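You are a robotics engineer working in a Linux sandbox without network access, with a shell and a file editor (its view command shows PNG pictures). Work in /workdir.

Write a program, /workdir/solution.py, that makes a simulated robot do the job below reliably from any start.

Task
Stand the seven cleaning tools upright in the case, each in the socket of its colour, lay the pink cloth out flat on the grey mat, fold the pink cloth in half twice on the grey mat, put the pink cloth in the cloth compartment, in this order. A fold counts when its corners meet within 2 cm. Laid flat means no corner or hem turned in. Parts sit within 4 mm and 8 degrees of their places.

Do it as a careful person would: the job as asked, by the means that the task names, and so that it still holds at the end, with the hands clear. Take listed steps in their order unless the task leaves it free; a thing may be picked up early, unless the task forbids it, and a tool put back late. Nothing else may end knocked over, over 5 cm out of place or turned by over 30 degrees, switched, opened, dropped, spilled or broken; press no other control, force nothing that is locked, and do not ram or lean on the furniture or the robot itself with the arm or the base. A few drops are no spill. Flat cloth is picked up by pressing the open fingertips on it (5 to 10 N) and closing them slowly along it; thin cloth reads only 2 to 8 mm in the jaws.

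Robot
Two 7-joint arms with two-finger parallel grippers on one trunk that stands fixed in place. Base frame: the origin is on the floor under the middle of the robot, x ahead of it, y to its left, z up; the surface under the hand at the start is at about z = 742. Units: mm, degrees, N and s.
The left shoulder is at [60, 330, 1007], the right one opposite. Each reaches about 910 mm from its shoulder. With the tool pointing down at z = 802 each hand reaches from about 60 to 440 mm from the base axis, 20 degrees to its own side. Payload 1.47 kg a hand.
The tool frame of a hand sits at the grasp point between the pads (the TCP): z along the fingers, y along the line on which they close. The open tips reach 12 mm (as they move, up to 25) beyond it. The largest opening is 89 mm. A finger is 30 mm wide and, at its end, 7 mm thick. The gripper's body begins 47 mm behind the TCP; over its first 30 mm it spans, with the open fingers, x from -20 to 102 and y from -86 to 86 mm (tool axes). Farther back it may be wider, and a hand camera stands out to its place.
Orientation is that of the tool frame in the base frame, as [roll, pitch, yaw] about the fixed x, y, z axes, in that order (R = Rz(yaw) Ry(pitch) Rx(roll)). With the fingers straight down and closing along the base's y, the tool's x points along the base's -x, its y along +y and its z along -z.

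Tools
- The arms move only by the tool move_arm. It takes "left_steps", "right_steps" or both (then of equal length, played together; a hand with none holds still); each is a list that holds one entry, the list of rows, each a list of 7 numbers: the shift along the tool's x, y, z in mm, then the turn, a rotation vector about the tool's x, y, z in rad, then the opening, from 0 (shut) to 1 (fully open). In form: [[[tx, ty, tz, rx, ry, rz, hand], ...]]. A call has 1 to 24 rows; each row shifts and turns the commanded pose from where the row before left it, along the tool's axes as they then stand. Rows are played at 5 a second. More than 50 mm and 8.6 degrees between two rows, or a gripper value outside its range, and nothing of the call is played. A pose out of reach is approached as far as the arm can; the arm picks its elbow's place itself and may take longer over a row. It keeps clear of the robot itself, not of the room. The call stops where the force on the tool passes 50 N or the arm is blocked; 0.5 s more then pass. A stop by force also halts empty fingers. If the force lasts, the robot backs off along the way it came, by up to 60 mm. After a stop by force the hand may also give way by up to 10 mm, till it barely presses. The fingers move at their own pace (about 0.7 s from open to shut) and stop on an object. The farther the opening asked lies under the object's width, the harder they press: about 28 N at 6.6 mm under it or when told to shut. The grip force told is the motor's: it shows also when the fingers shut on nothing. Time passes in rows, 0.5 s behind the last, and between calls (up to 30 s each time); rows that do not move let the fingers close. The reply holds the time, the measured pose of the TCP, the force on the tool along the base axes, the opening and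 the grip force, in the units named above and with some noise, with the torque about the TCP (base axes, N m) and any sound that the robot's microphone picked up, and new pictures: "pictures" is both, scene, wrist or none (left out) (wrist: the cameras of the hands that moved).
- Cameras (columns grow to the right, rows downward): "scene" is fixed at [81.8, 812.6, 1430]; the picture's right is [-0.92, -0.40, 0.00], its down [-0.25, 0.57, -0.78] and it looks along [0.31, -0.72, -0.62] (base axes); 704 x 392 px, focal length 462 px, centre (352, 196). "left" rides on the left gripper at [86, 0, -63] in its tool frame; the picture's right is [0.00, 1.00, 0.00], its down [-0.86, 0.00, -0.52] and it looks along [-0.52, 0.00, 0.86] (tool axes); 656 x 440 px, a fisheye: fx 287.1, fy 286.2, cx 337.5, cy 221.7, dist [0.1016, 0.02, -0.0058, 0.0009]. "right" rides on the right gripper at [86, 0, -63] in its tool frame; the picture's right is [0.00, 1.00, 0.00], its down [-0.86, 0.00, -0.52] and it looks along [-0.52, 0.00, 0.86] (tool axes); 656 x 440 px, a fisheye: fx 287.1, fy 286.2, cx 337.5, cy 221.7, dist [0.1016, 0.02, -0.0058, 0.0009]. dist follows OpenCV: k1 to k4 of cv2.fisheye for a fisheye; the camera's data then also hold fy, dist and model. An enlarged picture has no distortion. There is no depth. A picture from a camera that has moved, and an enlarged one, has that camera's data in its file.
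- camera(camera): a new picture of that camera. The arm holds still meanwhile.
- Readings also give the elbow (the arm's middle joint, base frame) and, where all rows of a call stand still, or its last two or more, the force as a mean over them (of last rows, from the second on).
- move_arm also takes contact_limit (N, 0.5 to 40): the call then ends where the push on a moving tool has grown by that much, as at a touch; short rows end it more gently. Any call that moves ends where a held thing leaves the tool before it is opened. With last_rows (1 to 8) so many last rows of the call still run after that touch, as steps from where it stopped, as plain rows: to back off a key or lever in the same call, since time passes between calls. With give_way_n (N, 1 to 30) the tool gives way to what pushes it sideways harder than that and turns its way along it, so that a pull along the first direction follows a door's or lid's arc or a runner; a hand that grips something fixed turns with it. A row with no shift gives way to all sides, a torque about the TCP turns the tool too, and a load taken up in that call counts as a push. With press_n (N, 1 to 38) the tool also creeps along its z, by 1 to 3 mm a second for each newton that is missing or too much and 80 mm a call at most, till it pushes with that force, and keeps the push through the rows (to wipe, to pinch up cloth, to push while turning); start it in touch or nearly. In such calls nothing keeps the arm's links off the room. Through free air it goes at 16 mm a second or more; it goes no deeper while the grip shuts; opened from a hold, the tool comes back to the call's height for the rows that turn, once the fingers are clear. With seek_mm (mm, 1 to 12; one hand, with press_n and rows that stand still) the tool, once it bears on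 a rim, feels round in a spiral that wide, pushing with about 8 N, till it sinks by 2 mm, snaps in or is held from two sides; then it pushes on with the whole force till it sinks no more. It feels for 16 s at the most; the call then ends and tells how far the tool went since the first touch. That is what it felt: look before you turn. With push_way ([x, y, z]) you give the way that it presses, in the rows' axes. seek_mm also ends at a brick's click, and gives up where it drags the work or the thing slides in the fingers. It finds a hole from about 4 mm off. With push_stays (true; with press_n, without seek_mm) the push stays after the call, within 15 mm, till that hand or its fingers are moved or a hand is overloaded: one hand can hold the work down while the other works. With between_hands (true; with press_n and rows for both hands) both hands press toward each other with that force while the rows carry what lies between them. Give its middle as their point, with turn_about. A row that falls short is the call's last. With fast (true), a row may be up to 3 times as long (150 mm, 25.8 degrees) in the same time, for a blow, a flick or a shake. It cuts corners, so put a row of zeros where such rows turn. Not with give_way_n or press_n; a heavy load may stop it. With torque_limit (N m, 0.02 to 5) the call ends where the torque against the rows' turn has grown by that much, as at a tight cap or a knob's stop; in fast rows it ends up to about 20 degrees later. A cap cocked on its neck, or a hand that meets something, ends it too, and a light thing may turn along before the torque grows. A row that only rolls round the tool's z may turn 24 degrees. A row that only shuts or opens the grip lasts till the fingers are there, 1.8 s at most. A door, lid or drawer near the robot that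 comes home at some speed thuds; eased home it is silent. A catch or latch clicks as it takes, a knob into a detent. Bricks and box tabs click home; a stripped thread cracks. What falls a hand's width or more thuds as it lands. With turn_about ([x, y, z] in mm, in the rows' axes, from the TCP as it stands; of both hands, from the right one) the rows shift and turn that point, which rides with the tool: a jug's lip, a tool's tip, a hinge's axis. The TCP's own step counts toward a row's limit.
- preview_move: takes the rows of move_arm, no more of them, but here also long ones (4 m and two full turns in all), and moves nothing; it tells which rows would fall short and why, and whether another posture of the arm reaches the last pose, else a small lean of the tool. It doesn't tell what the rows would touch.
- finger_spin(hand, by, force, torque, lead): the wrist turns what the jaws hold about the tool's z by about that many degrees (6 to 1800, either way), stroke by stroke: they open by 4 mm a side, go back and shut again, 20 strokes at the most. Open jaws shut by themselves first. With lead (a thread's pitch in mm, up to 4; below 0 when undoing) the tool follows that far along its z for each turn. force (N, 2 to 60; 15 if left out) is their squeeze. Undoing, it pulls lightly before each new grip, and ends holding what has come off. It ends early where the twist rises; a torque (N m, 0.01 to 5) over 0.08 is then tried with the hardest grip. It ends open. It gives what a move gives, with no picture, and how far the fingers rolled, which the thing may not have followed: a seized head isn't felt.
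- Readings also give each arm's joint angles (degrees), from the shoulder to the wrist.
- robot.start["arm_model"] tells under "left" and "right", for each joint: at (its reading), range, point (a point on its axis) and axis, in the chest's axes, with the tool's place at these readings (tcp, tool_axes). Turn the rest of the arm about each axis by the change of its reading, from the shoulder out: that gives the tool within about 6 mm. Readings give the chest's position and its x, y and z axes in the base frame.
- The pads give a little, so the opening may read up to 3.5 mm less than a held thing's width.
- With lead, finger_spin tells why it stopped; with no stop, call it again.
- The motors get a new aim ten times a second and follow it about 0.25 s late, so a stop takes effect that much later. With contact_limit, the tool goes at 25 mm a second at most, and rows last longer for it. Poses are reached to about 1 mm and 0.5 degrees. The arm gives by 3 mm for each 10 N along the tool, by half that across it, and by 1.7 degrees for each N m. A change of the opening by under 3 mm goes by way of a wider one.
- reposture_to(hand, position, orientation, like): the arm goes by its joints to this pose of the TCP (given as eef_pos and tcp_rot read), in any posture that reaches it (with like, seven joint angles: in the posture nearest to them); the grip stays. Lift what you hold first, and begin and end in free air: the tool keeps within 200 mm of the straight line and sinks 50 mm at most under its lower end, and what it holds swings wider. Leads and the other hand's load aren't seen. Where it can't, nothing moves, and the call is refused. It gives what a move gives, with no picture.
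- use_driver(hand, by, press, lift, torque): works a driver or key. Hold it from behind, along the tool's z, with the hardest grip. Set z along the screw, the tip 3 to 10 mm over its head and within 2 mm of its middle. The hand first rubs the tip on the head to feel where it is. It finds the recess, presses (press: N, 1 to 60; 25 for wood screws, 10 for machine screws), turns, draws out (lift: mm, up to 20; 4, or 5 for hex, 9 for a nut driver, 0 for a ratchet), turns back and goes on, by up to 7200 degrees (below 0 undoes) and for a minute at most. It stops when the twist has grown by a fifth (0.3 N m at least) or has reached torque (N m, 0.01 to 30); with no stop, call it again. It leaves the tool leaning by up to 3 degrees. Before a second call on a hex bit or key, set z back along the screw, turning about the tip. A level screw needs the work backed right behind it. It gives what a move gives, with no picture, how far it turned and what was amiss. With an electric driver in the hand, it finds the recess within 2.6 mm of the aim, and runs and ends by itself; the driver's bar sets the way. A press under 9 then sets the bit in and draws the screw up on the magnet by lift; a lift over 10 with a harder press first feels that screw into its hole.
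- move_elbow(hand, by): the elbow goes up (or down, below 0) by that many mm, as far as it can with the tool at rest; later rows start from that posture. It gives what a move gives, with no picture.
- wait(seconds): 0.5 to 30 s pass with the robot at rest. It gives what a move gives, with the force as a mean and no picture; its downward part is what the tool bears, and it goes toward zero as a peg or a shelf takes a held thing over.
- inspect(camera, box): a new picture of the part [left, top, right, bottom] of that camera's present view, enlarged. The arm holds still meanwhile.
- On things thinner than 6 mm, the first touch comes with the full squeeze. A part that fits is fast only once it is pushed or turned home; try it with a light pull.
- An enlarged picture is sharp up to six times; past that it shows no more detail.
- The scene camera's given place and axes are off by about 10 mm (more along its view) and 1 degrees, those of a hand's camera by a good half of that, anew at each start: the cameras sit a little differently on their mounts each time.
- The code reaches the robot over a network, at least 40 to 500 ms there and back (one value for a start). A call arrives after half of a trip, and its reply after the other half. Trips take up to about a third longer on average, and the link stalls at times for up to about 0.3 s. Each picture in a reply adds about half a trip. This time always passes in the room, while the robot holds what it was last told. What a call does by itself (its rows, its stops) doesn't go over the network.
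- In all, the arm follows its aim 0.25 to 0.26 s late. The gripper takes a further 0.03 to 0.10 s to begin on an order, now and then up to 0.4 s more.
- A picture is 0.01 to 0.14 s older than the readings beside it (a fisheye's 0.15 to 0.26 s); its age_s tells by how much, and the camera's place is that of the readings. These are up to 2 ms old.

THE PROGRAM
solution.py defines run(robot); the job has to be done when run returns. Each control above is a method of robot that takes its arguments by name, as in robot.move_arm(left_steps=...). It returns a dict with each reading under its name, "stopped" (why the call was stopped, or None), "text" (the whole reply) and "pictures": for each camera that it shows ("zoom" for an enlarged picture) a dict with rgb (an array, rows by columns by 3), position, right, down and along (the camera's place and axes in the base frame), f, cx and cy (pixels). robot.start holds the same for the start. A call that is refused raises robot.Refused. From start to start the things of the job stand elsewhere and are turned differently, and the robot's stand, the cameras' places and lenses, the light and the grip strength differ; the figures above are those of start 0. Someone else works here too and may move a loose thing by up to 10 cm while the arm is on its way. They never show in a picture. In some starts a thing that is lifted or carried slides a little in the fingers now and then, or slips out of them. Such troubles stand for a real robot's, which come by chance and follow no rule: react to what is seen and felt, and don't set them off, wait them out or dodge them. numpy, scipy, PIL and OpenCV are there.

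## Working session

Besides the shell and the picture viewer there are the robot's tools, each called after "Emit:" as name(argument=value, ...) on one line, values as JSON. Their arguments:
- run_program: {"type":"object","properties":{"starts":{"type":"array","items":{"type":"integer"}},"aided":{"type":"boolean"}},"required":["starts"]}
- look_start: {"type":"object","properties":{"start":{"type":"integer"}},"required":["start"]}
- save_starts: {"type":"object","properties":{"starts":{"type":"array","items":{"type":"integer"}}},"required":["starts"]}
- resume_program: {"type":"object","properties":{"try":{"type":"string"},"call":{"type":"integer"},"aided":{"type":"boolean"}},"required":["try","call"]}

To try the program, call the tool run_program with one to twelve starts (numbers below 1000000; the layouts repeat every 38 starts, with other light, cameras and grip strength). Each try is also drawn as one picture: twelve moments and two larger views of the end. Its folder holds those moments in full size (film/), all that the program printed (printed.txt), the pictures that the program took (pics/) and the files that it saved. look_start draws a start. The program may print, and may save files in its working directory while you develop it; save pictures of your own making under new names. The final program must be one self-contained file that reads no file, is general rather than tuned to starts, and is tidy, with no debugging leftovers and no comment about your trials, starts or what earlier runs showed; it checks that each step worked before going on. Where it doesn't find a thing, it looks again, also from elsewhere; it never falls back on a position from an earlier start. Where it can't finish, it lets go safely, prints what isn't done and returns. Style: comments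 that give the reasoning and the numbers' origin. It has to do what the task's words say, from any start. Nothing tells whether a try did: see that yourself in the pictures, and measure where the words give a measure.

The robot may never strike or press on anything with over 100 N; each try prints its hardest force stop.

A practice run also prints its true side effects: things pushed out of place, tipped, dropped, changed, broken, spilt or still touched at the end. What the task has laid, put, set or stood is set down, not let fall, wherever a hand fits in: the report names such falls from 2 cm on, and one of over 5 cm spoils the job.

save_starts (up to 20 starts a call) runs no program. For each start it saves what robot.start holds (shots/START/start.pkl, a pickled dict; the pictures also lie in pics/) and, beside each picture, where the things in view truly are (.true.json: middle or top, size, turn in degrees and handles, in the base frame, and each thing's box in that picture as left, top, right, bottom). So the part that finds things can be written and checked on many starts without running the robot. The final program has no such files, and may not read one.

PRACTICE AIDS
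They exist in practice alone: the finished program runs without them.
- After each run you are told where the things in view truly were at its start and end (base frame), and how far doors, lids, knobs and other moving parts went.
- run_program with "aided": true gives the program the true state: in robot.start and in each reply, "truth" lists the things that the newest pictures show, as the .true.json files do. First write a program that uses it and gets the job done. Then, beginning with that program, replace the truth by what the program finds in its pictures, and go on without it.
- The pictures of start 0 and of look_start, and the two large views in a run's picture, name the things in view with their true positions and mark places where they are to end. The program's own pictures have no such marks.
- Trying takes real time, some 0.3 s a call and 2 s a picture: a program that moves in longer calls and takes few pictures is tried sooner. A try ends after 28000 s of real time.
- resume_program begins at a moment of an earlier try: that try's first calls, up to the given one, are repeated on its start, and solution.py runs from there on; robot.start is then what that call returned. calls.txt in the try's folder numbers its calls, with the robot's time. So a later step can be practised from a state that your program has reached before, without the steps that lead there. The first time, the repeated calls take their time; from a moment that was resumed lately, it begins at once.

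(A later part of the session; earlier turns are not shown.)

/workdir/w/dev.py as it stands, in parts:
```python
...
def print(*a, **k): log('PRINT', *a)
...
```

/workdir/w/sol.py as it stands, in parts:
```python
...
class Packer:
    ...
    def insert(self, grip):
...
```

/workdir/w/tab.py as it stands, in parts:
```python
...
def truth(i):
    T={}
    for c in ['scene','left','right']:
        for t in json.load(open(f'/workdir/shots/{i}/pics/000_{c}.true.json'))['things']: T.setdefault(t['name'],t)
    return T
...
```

```bash
cd /workdir; sed -n 145,210p src/35_site.py; ls runs/081_start57/pics | sed -n 1,400p | tr '\n' ' ' | cut -c1-2500; cut -c1-160 runs/081_start57/log.txt | sed -n '/^\[25[0-9] /,/^\[293 /p' | head -60
```

```text
        rig.rest(right)
        rig.rest(left)
        self.case = self.search(left, spot_case, "case")
        self.case = self.calibrate(left, ((380, 0, 0), (280, 0, 90), (220, -20, 0), (280, 0, -90), (330, 20, -20)), 30)
        rig.rest(left)
        self.calibrate(right, ((440, 15, 0), (400, 15, 70), (340, 0, 0), (400, 15, -70)), 1)
        self.mat = self.search(right, spot_mat, "mat")
        rig.rest(right)
        return True

    def follow_case(self, view):
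        """Updates the case from the rings in a picture; tells whether they were about there."""
        rings = ring_middles(view, self.case)
        while rings:
            local, seen = np.array([kind.socket for kind in rings], float), np.array(list(rings.values()))
            # One or two rings can only confirm the case's place and trim it a little.
            shift = np.clip((seen - self.case.to_base(local)).mean(axis=0), -3, 3)
            case = fit_frame(local, seen) if len(rings) > 2 else Frame(self.case.middle + shift, self.case.turn)
            errors = length(case.to_base(local) - seen)
            if errors.max() < 0.8:
                packed = [kind for kind in KINDS if self.packed(kind)]
                self.case = case
                self.tools.update({kind: self.socket(kind) for kind in packed})
                return True
            del rings[list(rings)[np.argmax(errors)]]
        return False

    def check_case(self, hand):
        """Looks closely at the rings, and for the whole case anew if they aren't there."""
        for slant in (0, 0, 12):
            field = socket_field(self.case)
            self.rig.move(hand.to(hand.view_pose(field.mean(axis=0), 380, slant, above=8)))
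            self.rig.settle()
            if self.follow_case(hand.look_closely(field)):
                return
            self.case = self.search(hand, spot_case, "case")
        raise Setback("the rings on the case were not seen clearly")

    def spot_tool(self, kind, views, least=0.35):
        """The tool as it best explains these pictures: packed, standing or lying. Or None."""
        matches = [colour_match(view.rgb, kind) for view in views]

        def best_two(scores):
            """A true place looks right from two sides, even if it is hidden from others."""
            return np.tensordot([0.4, 0.6], np.sort(scores, axis=0)[-2:], 1)

        def rated(foot, axis, lowest=0.0):
            foot, axis = (array.reshape(-1, 3) for array in np.broadcast_arrays(foot, axis))
            if not len(foot):
                return 0, None
            scores = best_two([Tool(kind, foot, axis).likeness(*seen, lowest) for seen in zip(views, matches)])
            return scores.max(), Tool(kind, foot[np.argmax(scores)], axis[np.argmax(scores)])

        def coloured(points):
            return points[best_two([view.sample(match, points) for view, match in zip(views, matches)]) > 0.5]

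        places = level_grid(self.mat.to_base(TABLE_FROM_MAT.mean(axis=0)), 480, 0, 3.0).reshape(-1, 3)
        places = places[self.on_table(places, -30)]
        places[:, 2] = self.ground(places)
        level = at_height(toward(np.arange(0, 360, 12)), 0)
        low = 0.35 * kind.body      # under the label's white letters
        packed = rated(self.socket(kind).foot + level_grid(np.zeros(2), 2, 0, 2.0), UP, CASE_TOP - CASE_FLOOR)
        standing = rated(coloured(places + low * UP) - low * UP, UP)
        lying = rated(coloured(places + kind.radius * UP)[:, None] - low * level, level)
        # The more freedom a guess has, the better it has to fit.
        score, tool = max((1.5 * packed[0], self.socket(kind)), standing, (lying[0] - 0.1, lying[1]),
000_left.json 000_left.png 000_right.json 000_right.png 000_scene.json 000_scene.png 006_left.json 006_left.png 010_left.json 010_left.png 011_zoom.json 011_zoom.png 015_zoom.json 015_zoom.png 019_zoom.json 019_zoom.png 022_zoom.json 022_zoom.png 028_zoom.json 028_zoom.png 033_right.json 033_right.png 034_zoom.json 034_zoom.png 038_zoom.json 038_zoom.png 042_zoom.json 042_zoom.png 045_zoom.json 045_zoom.png 049_right.json 049_right.png 054_zoom.json 054_zoom.png 058_left.json 058_left.png 061_left.json 061_left.png 065_left.json 065_left.png 068_left.json 068_left.png 073_left.json 073_left.png 074_zoom.json 074_zoom.png 084_zoom.json 084_zoom.png 085_zoom.json 085_zoom.png 098_left.json 098_left.png 099_zoom.json 099_zoom.png 107_zoom.json 107_zoom.png 111_left.json 111_left.png 114_left.json 114_left.png 117_left.json 117_left.png 121_left.json 121_left.png 126_left.json 126_left.png 127_zoom.json 127_zoom.png 136_zoom.json 136_zoom.png 137_zoom.json 137_zoom.png 149_left.json 149_left.png 150_zoom.json 150_zoom.png 160_zoom.json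 160_zoom.png 161_zoom.json 161_zoom.png 173_left.json 173_left.png 174_zoom.json 174_zoom.png 183_zoom.json 183_zoom.png 184_zoom.json 184_zoom.png 195_left.json 195_left.png 196_zoom.json 196_zoom.png 212_zoom.json 212_zoom.png 215_left.json 215_left.png 219_left.json 219_left.png 222_left.json 222_left.png 225_left.json 225_left.png 230_left.json 230_left.png 231_zoom.json 231_zoom.png 239_zoom.json 239_zoom.png 241_zoom.json 241_zoom.png 252_left.json 252_left.png 253_zoom.json 253_zoom.png 261_zoom.json 261_zoom.png 262_zoom.json 262_zoom.png 273_left.json 273_left.png 274_zoom.json 274_zoom.png 283_zoom.json 283_zoom.png 284_zoom.json 284_zoom.png 296_zoom.json 296_zoom.png 299_left.json 299_left.png 302_left.json 302_left.png 305_left.json 305_left.png 309_left.json 309_left.png 312_left.json 312_left.png 315_left.json 315_left.png 318_left.json 318_left.png 322_left.json 322_left.png 325_left.json 325_left.png 329_left.json 329_left.png 330_zoom.json 330_zoom.png 341_zoom.json 341_zoom.png 344_left.json 344_left.png 347_left.json 347_left.png 350_left.json 350_left.png 354_left.json 354_left.png 357_left.json 357_left.png 360_left.json 360_left.png 363_left.json 363_left.png 367_left.json 367_left.png 371_left.json 371_left.png 375_left.json 375_left.png 376_zoom.json 376_zoom.png 387_zoom.json 387_zoom.png 390_left.json 390_left.png 393_left.json 393_left.png 396_left.json 396_left.png 399_left.json 399_left.png 403_left
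[250 383s]   . e_arm 3  1r L [719.8 245.8 832.3] F[ 0.7 -0.1  0.3] g44.2/0 J[  0  47  12  71 -10  63  61]  
[251 385s]   . e_arm 7  1r L [720.3 244.3 906.9] F[0.1 0.1 0. ] g44.2/0 J[ 0 44 12 64 -9 73 60]  
[252 386s]   . e_arm 1  1r L [720.4 246.7 948.8] F[0.1 0.5 0.3] g44.2/0 J[ 1 44 12 57 -8 80 60]  
[253 390s]   . e_arm 10  3r L [ 361.1  499.1 1029.7] F[-0.5 -0.1 -1.1] g88.7/0 J[-25 -26  -3 132  -1  74  -3]  
[254 393s]   . e_arm 8  2r L [ 650.2  273.9 1058.7] F[ 0.  -0.3 -0.6] g88.7/0 J[ -8   5  14 105  -2  47   1]  
[256 394s]   case True 6 [662.  353.2] 117.88
[257 397s]   . e_arm 7  2r L [ 492.1  525.1 1065.2] F[ 0.5 -0.3 -0.3] g88.7/0 J[-22  -5  -2 108   0  72   0]  
[260 400s]   . e_arm 4  1r L [ 423.6  377.2 1059.5] F[ 0.   0.7 -0.9] g88.7/0 J[-16 -26   7 128   3  73  -3]  
[263 404s]   . e_arm 4  1r L [ 492.8  223.9 1059.7] F[0.7 0.2 0.2] g88.7/0 J[ -6 -11  18 114   4  71  -4]  
[266 407s]   . e_arm 4  2r L [ 421.5   71.6 1063.4] F[0.3 0.5 0.2] g88.7/0 J[  5 -13  28 114   6  72  -5]  
[268 408s]   spot green gel pot 4 [2.9 0.5 0. ]
[268 408s]   spot purple dropper bottle 4 [ 0.2 -8.3 24.5]
[268 408s]   spot yellow keyboard brush 4 [-0.8  2.   0. ]
[268 408s]   spot blue screen spray 4 [1.2 1.4 0.5]
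[268 408s]   spot teal lens pen 4 [ 1.2 -8.3 24. ]
[268 408s]   spot orange swab tube 4 [2.2 1.4 0. ]
[268 408s]   spot red air duster 4 [0.  0.4 0.5]
[269 414s]   . e_arm 9  4r L [745.2 281.3 949.7] F[ 0.5 -0.5 -0.9] g88.7/0 J[-4 39 12 69 -8 64  4]  
[272 417s]   . e_arm 3  1r L [639.  222.1 952.9] F[ 0.6  0.4 -1.4] g88.7/0 J[-5 20 18 95 -7 60  4]  
[274 418s]   spot green gel pot 6 [2.9 0.5 0. ]
[274 418s]   spot purple dropper bottle 6 [-5.8 -2.3 24.5]
[274 418s]   spot yellow keyboard brush 6 [-0.8  2.   0. ]
[274 418s]   spot blue screen spray 6 [1.2 1.4 0.5]
[274 418s]   spot teal lens pen 6 [ 1.2 -5.3 24. ]
[274 418s]   spot orange swab tube 6 [2.2 1.4 0. ]
[274 418s]   spot red air duster 6 [0.  0.4 0.5]
[275 424s]   . e_arm 7  4r L [ 554.7  -85.6 1057.2] F[-0.3  0.8 -0.6] g88.7/0 J[ 22  31  28  66 -15  78   8]  
[278 428s]   . e_arm 7  2r L [ 673.3  193.7 1058.9] F[ 0.7  0.  -0.7] g88.7/0 J[ 1 29 17 65 -8 82  4]  
[281 432s]   . e_arm 6  1r L [ 673.5  446.4 1061.2] F[ 0.2 -0.6 -0.2] g88.7/0 J[-18  27  11  67  -5  81   2]  
[283 433s]   spot green gel pot 9 [2.9 0.5 0. ]
[283 433s]   spot purple dropper bottle 9 [-0.2 -0.6  0.5]
[283 433s]   spot yellow keyboard brush 9 [-0.8  2.   0. ]
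[283 433s]   spot blue screen spray 9 [1.2 1.4 0.5]
[283 433s]   spot teal lens pen 9 [ 1.2 -5.3 24. ]
[283 433s]   spot orange swab tube 9 [2.2 1.4 0. ]
[283 433s]   spot red air duster 9 [0.  0.4 0.5]
[283 433s] grip teal lens pen l 10
[284 443s]   . e_arm 1  5r L [ 672.7  447.9 1073.6] F[ 0.1 -0.2  0.8] g88.7/0 J[-18  28  11  64  -5  83   2]  
[285 448s]   . e_arm 18  3r L [750.  325.1 896. ] F[-0.2  0.3 -0.1] g29.1/0 J[-15  48  22  63  -8  67 -61]  
[288 449s]     fit [1.6 3.4] 0.42 0.17
[288 449s]   refit teal lens pen [1.6 3.4 0. ] [ 2.8 -1.9 24. ]
[289 450s]   . e_arm 1  1r L [753.  327.6 885.4] F[-0.6  0.9  0.4] g29.1/0 J[-15  49  22  63  -8  66 -62]  
[290 451s]   . e_arm 1  1r L [753.9 326.7 879.3] F[-0.2  0.1  0. ] g29.1/0 J[-15  49  22  63  -8  65 -62]  
[291 453s]   . e_arm 9 {'contact_limit': 4} 2r L [754.3 328.1 846.9] F[0.5 0.8 0.1] g29.1/0 J[-16  52  22  65  -9  62 -62]  
[292 455s]   . e_arm 4  2r L [754.3 328.1 847.6] F[-0.3 -0.1  2.8] g11.4/0 J[-16  51  22  65  -8  62 -62]  
[292 455s] PRINT Setback: the teal lens pen is not between the fingers
[293 457s]   . e_arm 6  1r L [754.8 328.5 906.8] F[1.1 0.4 0.4] g17.2/0 J[-15  49  22  60  -8  70 -62]  
```

```bash
cd /workdir; cat w/rv.py; cat w/dev.py | cut -c1-260; python3 w/mont.py 3 620 runs/081_start57/pics/{299,302,305,309,312,315}_left.png
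```

```text
"""views of a run with its mounts"""
import sys,re,glob; sys.path.insert(0,'/workdir/w')
from sol import *; from pic import load,pics; from tab import truth
np.set_printoptions(precision=2,suppress=True,linewidth=220)
def mounts(run):
    m=[np.array(eval(x)) for x in re.findall(r'mount (\[.*?\])',open(f'/workdir/runs/{run}/log.txt').read())]; return m
def handpose(f,s):
    import pickle,types
    rig=Rig(types.SimpleNamespace(start=pickle.load(open(f'/workdir/shots/{s%38}/start.pkl','rb')))); h=rig.left; v=View(load(f),np.zeros(6))
    axes=v.axes.T@h.camera_axes; p=Pose(v.position-axes@h.camera_at,0); p.__dict__['axes']=axes; return p
# ---- development hooks (not part of the final program)
import builtins, time as _time, traceback, pickle, json as _json
np.set_printoptions(precision=1, suppress=True, linewidth=250)
_log = open('log.txt', 'w'); TRUTH = {}; _N = [0]; _T0 = _time.time(); _SIM=[0]
def log(*a): builtins.print('[%d %.0fs]' % (_N[0], _SIM[0]), *[round(float(v),2) if isinstance(v,(float,np.floating)) else v for v in a], file=_log, flush=True)
def print(*a, **k): log('PRINT', *a)
class Spy:
    def __init__(s, robot):
        s._r = robot; s.Refused = robot.Refused; s.start = dict(robot.start); s._note(robot.start)
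        if s.start.get('time_s') != 0.0:
            s.start = dict(s.wait(seconds=0.5)); s.start['pictures'] = {c: s.camera(camera=c)['pictures'][c] for c in ('left', 'right')}
    def _note(s, r):
        for t in r.get('truth') or []: TRUTH[t['name']] = t
        _SIM[0] = r.get('time_s', _SIM[0])
    def __getattr__(s, name):
        def call(**kw):
            t = _time.time(); r = getattr(s._r, name)(**kw); _N[0] += 1; s._note(r)
            if name in ('move_arm', 'reposture_to', 'move_elbow'):
                hs = [h for h in ('left', 'right') if h + '_steps' in kw or kw.get('hand') == h]
                log('  .', name[-5:], len(kw.get(hs[0] + '_steps', [[]])[0]), {k: v for k, v in kw.items() if 'steps' not in k and name == 'move_arm'} or '', '%.0fr' % (_time.time() - t),
                    *['%s %s F%s%s g%.1f/%.0f J%s' % (h[0].upper(), np.array(r[h + '_eef_pos']), np.array(r[h + '_force']), ' M%s rot%s' % (np.rint(100 * np.array(r[h + '_moment']) @ Rotation.from_euler('xyz', r[h + '_tcp_rot'], degrees=True).as_matrix()).asty
            return r
        return call
def ctruth():
    t = TRUTH.get('pink cloth'); return np.array(t['own_corners']) if t else np.zeros((0, 3))
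_seen = Outline.seen.__func__
def _draw(o):
    view, middle, half, z, n, C = o._dev; pitch = half / 250
    im = view.resample(view.rgb, level_grid(middle, half, z, pitch)); im = np.ascontiguousarray((255 * np.clip(im / 255,0,1) ** .75).astype('u1').transpose(1, 0, 2)[::-1, ::-1, ::-1])
    px = lambda p: tuple(np.rint(250 - (np.array(p)[:2] - middle[:2])[::-1] / pitch).astype(int).tolist())
    for p, h in zip(o.points[::8], o.heights[::8]):
        if h > 3: cv2.circle(im, px(p), 2, (255, 100, 0) if h < 11 else (0, 0, 255), -1)
    for i, c in enumerate(C):
        p = px(view.on_level(view.project(c), z)); cv2.circle(im, p, 7, (0, 255, 255), 1); cv2.putText(im, str(i) + ('^%d' % (c[2] - 742) if c[2] > 746 else ''), (p[0] - 20, p[1] - 9), 0, .7, (0, 255, 255), 2)
    for c in o.corners:
        if c.promise > .03: cv2.circle(im, px(c.at), 2, (0, 255, 0), -1); cv2.putText(im, '%d' % (100 * c.promise), px(c.at + 25 * pitch * c.sides.sum(0)), 0, .7, (0, 255, 0), 2)
    del o.__dict__['corners']
    for p in getattr(o, '_marks', []):
        for y in (-27, 27): cv2.line(im, px(p.to_base([-15, y, 24])), px(p.to_base([15, y, 24])), (255, 255, 255), 2)
    cv2.imwrite('%s%04d.png' % ('o' if half > 150 else 'c', n), im)
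def _seen2(cls, view, middle, half, z=MAT_Z):
    o = _seen(cls, view, middle, half, z)
    if half > 400 or o is None: return o
    o._dev = view, middle, half, z, _N[0], ctruth(); _draw(o)
    pickle.dump(dict(pic={k: v for k, v in view.picture.items() if k != 'rgb'}, png=cv2.imencode('.png', view.picture['rgb'])[1], position=view.position, axes=view.axes, middle=middle, half=half, z=z, truth=ctruth(), open=TRUTH.get('pink cloth', {}).get('lies_
    if half > 150: log('outline area', o.share, 'open', TRUTH.get('pink cloth', {}).get('lies_open'), 'top', TRUTH.get('pink cloth', {}).get('top_z'), 'truth', ctruth().astype(int).tolist())
    return o
Outline.seen = classmethod(_seen2)
_fit_mount = fit_mount
def fit_mount(s, c, d):
    r = _fit_mount(s, c, d); log('mount', np.round(r[0], 2).tolist(), r[1].middle, r[1].turn, 'err', np.round(r[2], 2).tolist(), [len(x[1]) for x in s]); return r
def _hook(obj, name, after):
    f = getattr(obj, name) if not isinstance(obj, dict) else obj[name]
    def g(*a, **k):
        r = f(*a, **k); after(r, *a, **k); return r
    if isinstance(obj, dict): obj[name] = g
    else: setattr(obj, name, g)
def terr(t): return None if t is None else str((t.at(t.kind.height / 2) - TRUTH[t.kind.name]["centre"]) if t.kind.name in TRUTH else t.foot) + ("" if t.upright else "LYING" + str(t.axis))
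_hook(Site, 'spot_tool', lambda r, s, k, v, *a: a or log('  spot', k.name, len(v), terr(r)))
_hook(Site, 'follow_case', lambda r, s, v: log('  case', r, len(ring_middles(v, s.case)), s.case.middle, s.case.turn))
_hook(globals(), 'refit_tool', lambda r, v, t: log('  refit', t.kind.name, r and r.foot - t.foot, terr(r)))
_hook(globals(), 'refit_held', lambda r, v, t, p: log('  held', t.kind.name, r and (r.foot - t.foot) @ p.axes))
_hook(Packer, 'choose_grip', lambda g, s, t: None)

def _pre(obj, name, before):
    f = getattr(obj, name)
    def g(*a, **k): before(*a, **k); return f(*a, **k)
    setattr(obj, name, g)
_pre(Packer, 'take', lambda s, g, p: log('grip', g.kind.name, g.hand.name[0], g.tilt))
def shot(v, tag='t'): cv2.imwrite('%s%04d.png' % (tag, _N[0]), np.asarray(v.picture['rgb'])[..., ::-1])
def tipshot(hand): hand.rig.settle(); shot(hand.look_closely(hand.pose.to_base(TIP + np.array([[0, -55, -30], [30, 75, 45]]))))
def sceneshot(site, pts):
    rig=site.rig
    if not hasattr(site,'sv'): site.sv=View(rig.robot.camera(camera='scene')['pictures']['scene'],np.zeros(6))
    p=np.clip(site.sv.project(pts),0,site.sv.size-1); shot(View(rig.robot.inspect(camera='scene',box=[int(v) for v in (*p.min(0),*p.max(0))])['pictures']['zoom'],np.zeros(6)),'s')
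def _after_pinch(r, s, poses, *a, **k):
    for h in poses:
        tipshot(h); log('pinched', h.name[0], h.gap, 'corner', min((h.pose.to_local(c) - TIP for c in ctruth()), key=length, default=None))
def _mark(s, hold, o, *a):
    o._marks = list(hold.poses.values()); hasattr(o, '_dev') and _draw(o)
def cspread():
    C = ctruth(); return sorted(int(length(a - b)) for a, b in itertools.combinations(C, 2) if length(a - b) < 120), (C[:, 2] - 742).tolist()
_hook(Handler, 'pinch', _after_pinch)
_pre(Handler, 'hover', _mark)
_hook(Outline, 'measure_heights', lambda r, o, *a: hasattr(o, '_dev') and _draw(o))
_hook(Handler, 'stretch', lambda r, s, h, *a: log('taut', *[length(np.subtract(*(p.to_base(TIP) for p in x.poses.values()))) for x in (h, r)]))
def stage(site, name, hands=None, pic=False):
    rig = site.rig; hands = hands or rig.hands
    if pic:
        T = np.array([h.tip for h in hands]); sceneshot(site, np.r_[T + [120, 120, 20], T - [120, 120, -20], at_height(T + [120, 120, 0], 742), at_height(T - [120, 120, 0], 742)])
    else: rig.robot.camera(camera='scene')
    C = ctruth(); log('STAGE', name, cspread()[0], 'top', TRUTH['pink cloth']['top_z'] - 742, *[h.name[0] + str(length(C - h.tip).astype(int)) for h in hands], (C - [0, 0, 742]).astype(int).tolist())
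```

View /workdir/w/a.png

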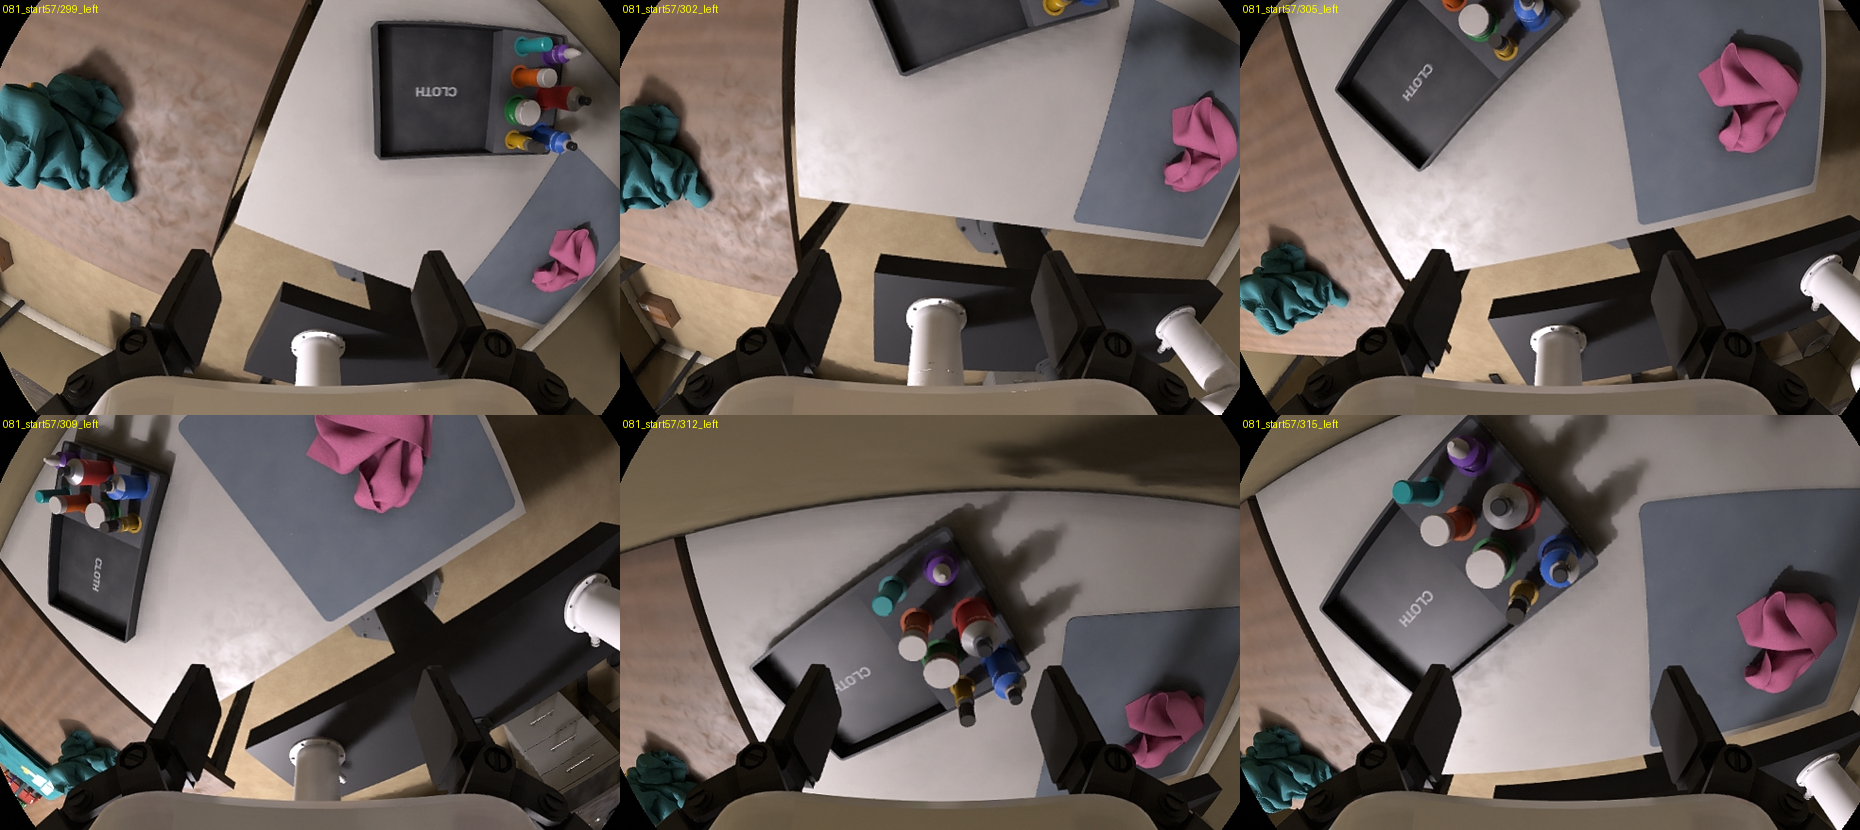

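```bash
cd /workdir; python3 w/mont.py 3 620 runs/081_start57/pics/{000_scene,000_left,058_left,061_left,173_left,174_zoom}.png; cat w/tab.py | head -20; python3 - <<'E'
import sys; sys.path.insert(0,'/workdir/w')
from tab import truth
t=truth(19)
print(t['teal lens pen'] if isinstance(t,dict) else t)
E
grep -l LYING runs/*/log.txt | tr '\n' ' '
```

```text
import json,pickle,numpy as np
def truth(i):
    T={}
    for c in ['scene','left','right']:
        for t in json.load(open(f'/workdir/shots/{i}/pics/000_{c}.true.json'))['things']: T.setdefault(t['name'],t)
    return T
if __name__=='__main__':
  sizes={}
  for i in range(38):
    try:T=truth(i)
    except Exception: continue
    d=pickle.load(open(f'shots/{i}/start.pkl','rb'))
    c=T['black kit case'];m=T.get('grey mat',{'top':None,'yaw':None});cl=T.get('pink cloth',{'centre':[0,0],'lies_open':0,'top_z':0})
    tools=[t for n,t in T.items() if n.split()[0] in 'blue red purple yellow green orange teal'.split() and 'size' in t]
    P=np.array([t['centre'][:2] for t in tools]);R=np.array([t['size'][0]/2 for t in tools])
    D=np.linalg.norm(P[:,None]-P[None],axis=2)-R[:,None]-R[None]+np.eye(len(P))*1e3
    for n,t in T.items(): sizes.setdefault(n,set()).add(tuple(t.get('size',[])))
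    print(i,'case',c['centre'][:2],c['yaw'],c['foot_top_z'],'mat',m['top'],m['yaw'],'cl',cl['centre'][:2],cl['lies_open'],cl['top_z'],'n',len(tools),'x',P[:,0].min(),P[:,0].max(),'y',P[:,1].min(),P[:,1].max(),'gap %.0f'%D.min())
  for k,v in sizes.items(): print(k,v)
{'name': 'teal lens pen', 'centre': [425.0, 163.0, 750.0], 'size': [20.0, 20.0, 76.0], 'yaw': 179.0, 'tilt': 90, 'foot_top_z': [737.0, 763.0], 'box': [370, 203, 384, 230]}
runs/014_start16/log.txt runs/014_start2/log.txt runs/014_start20/log.txt runs/014_start25/log.txt runs/077_start58/log.txt runs/077_start74/log.txt runs/081_start57/log.txt 
```

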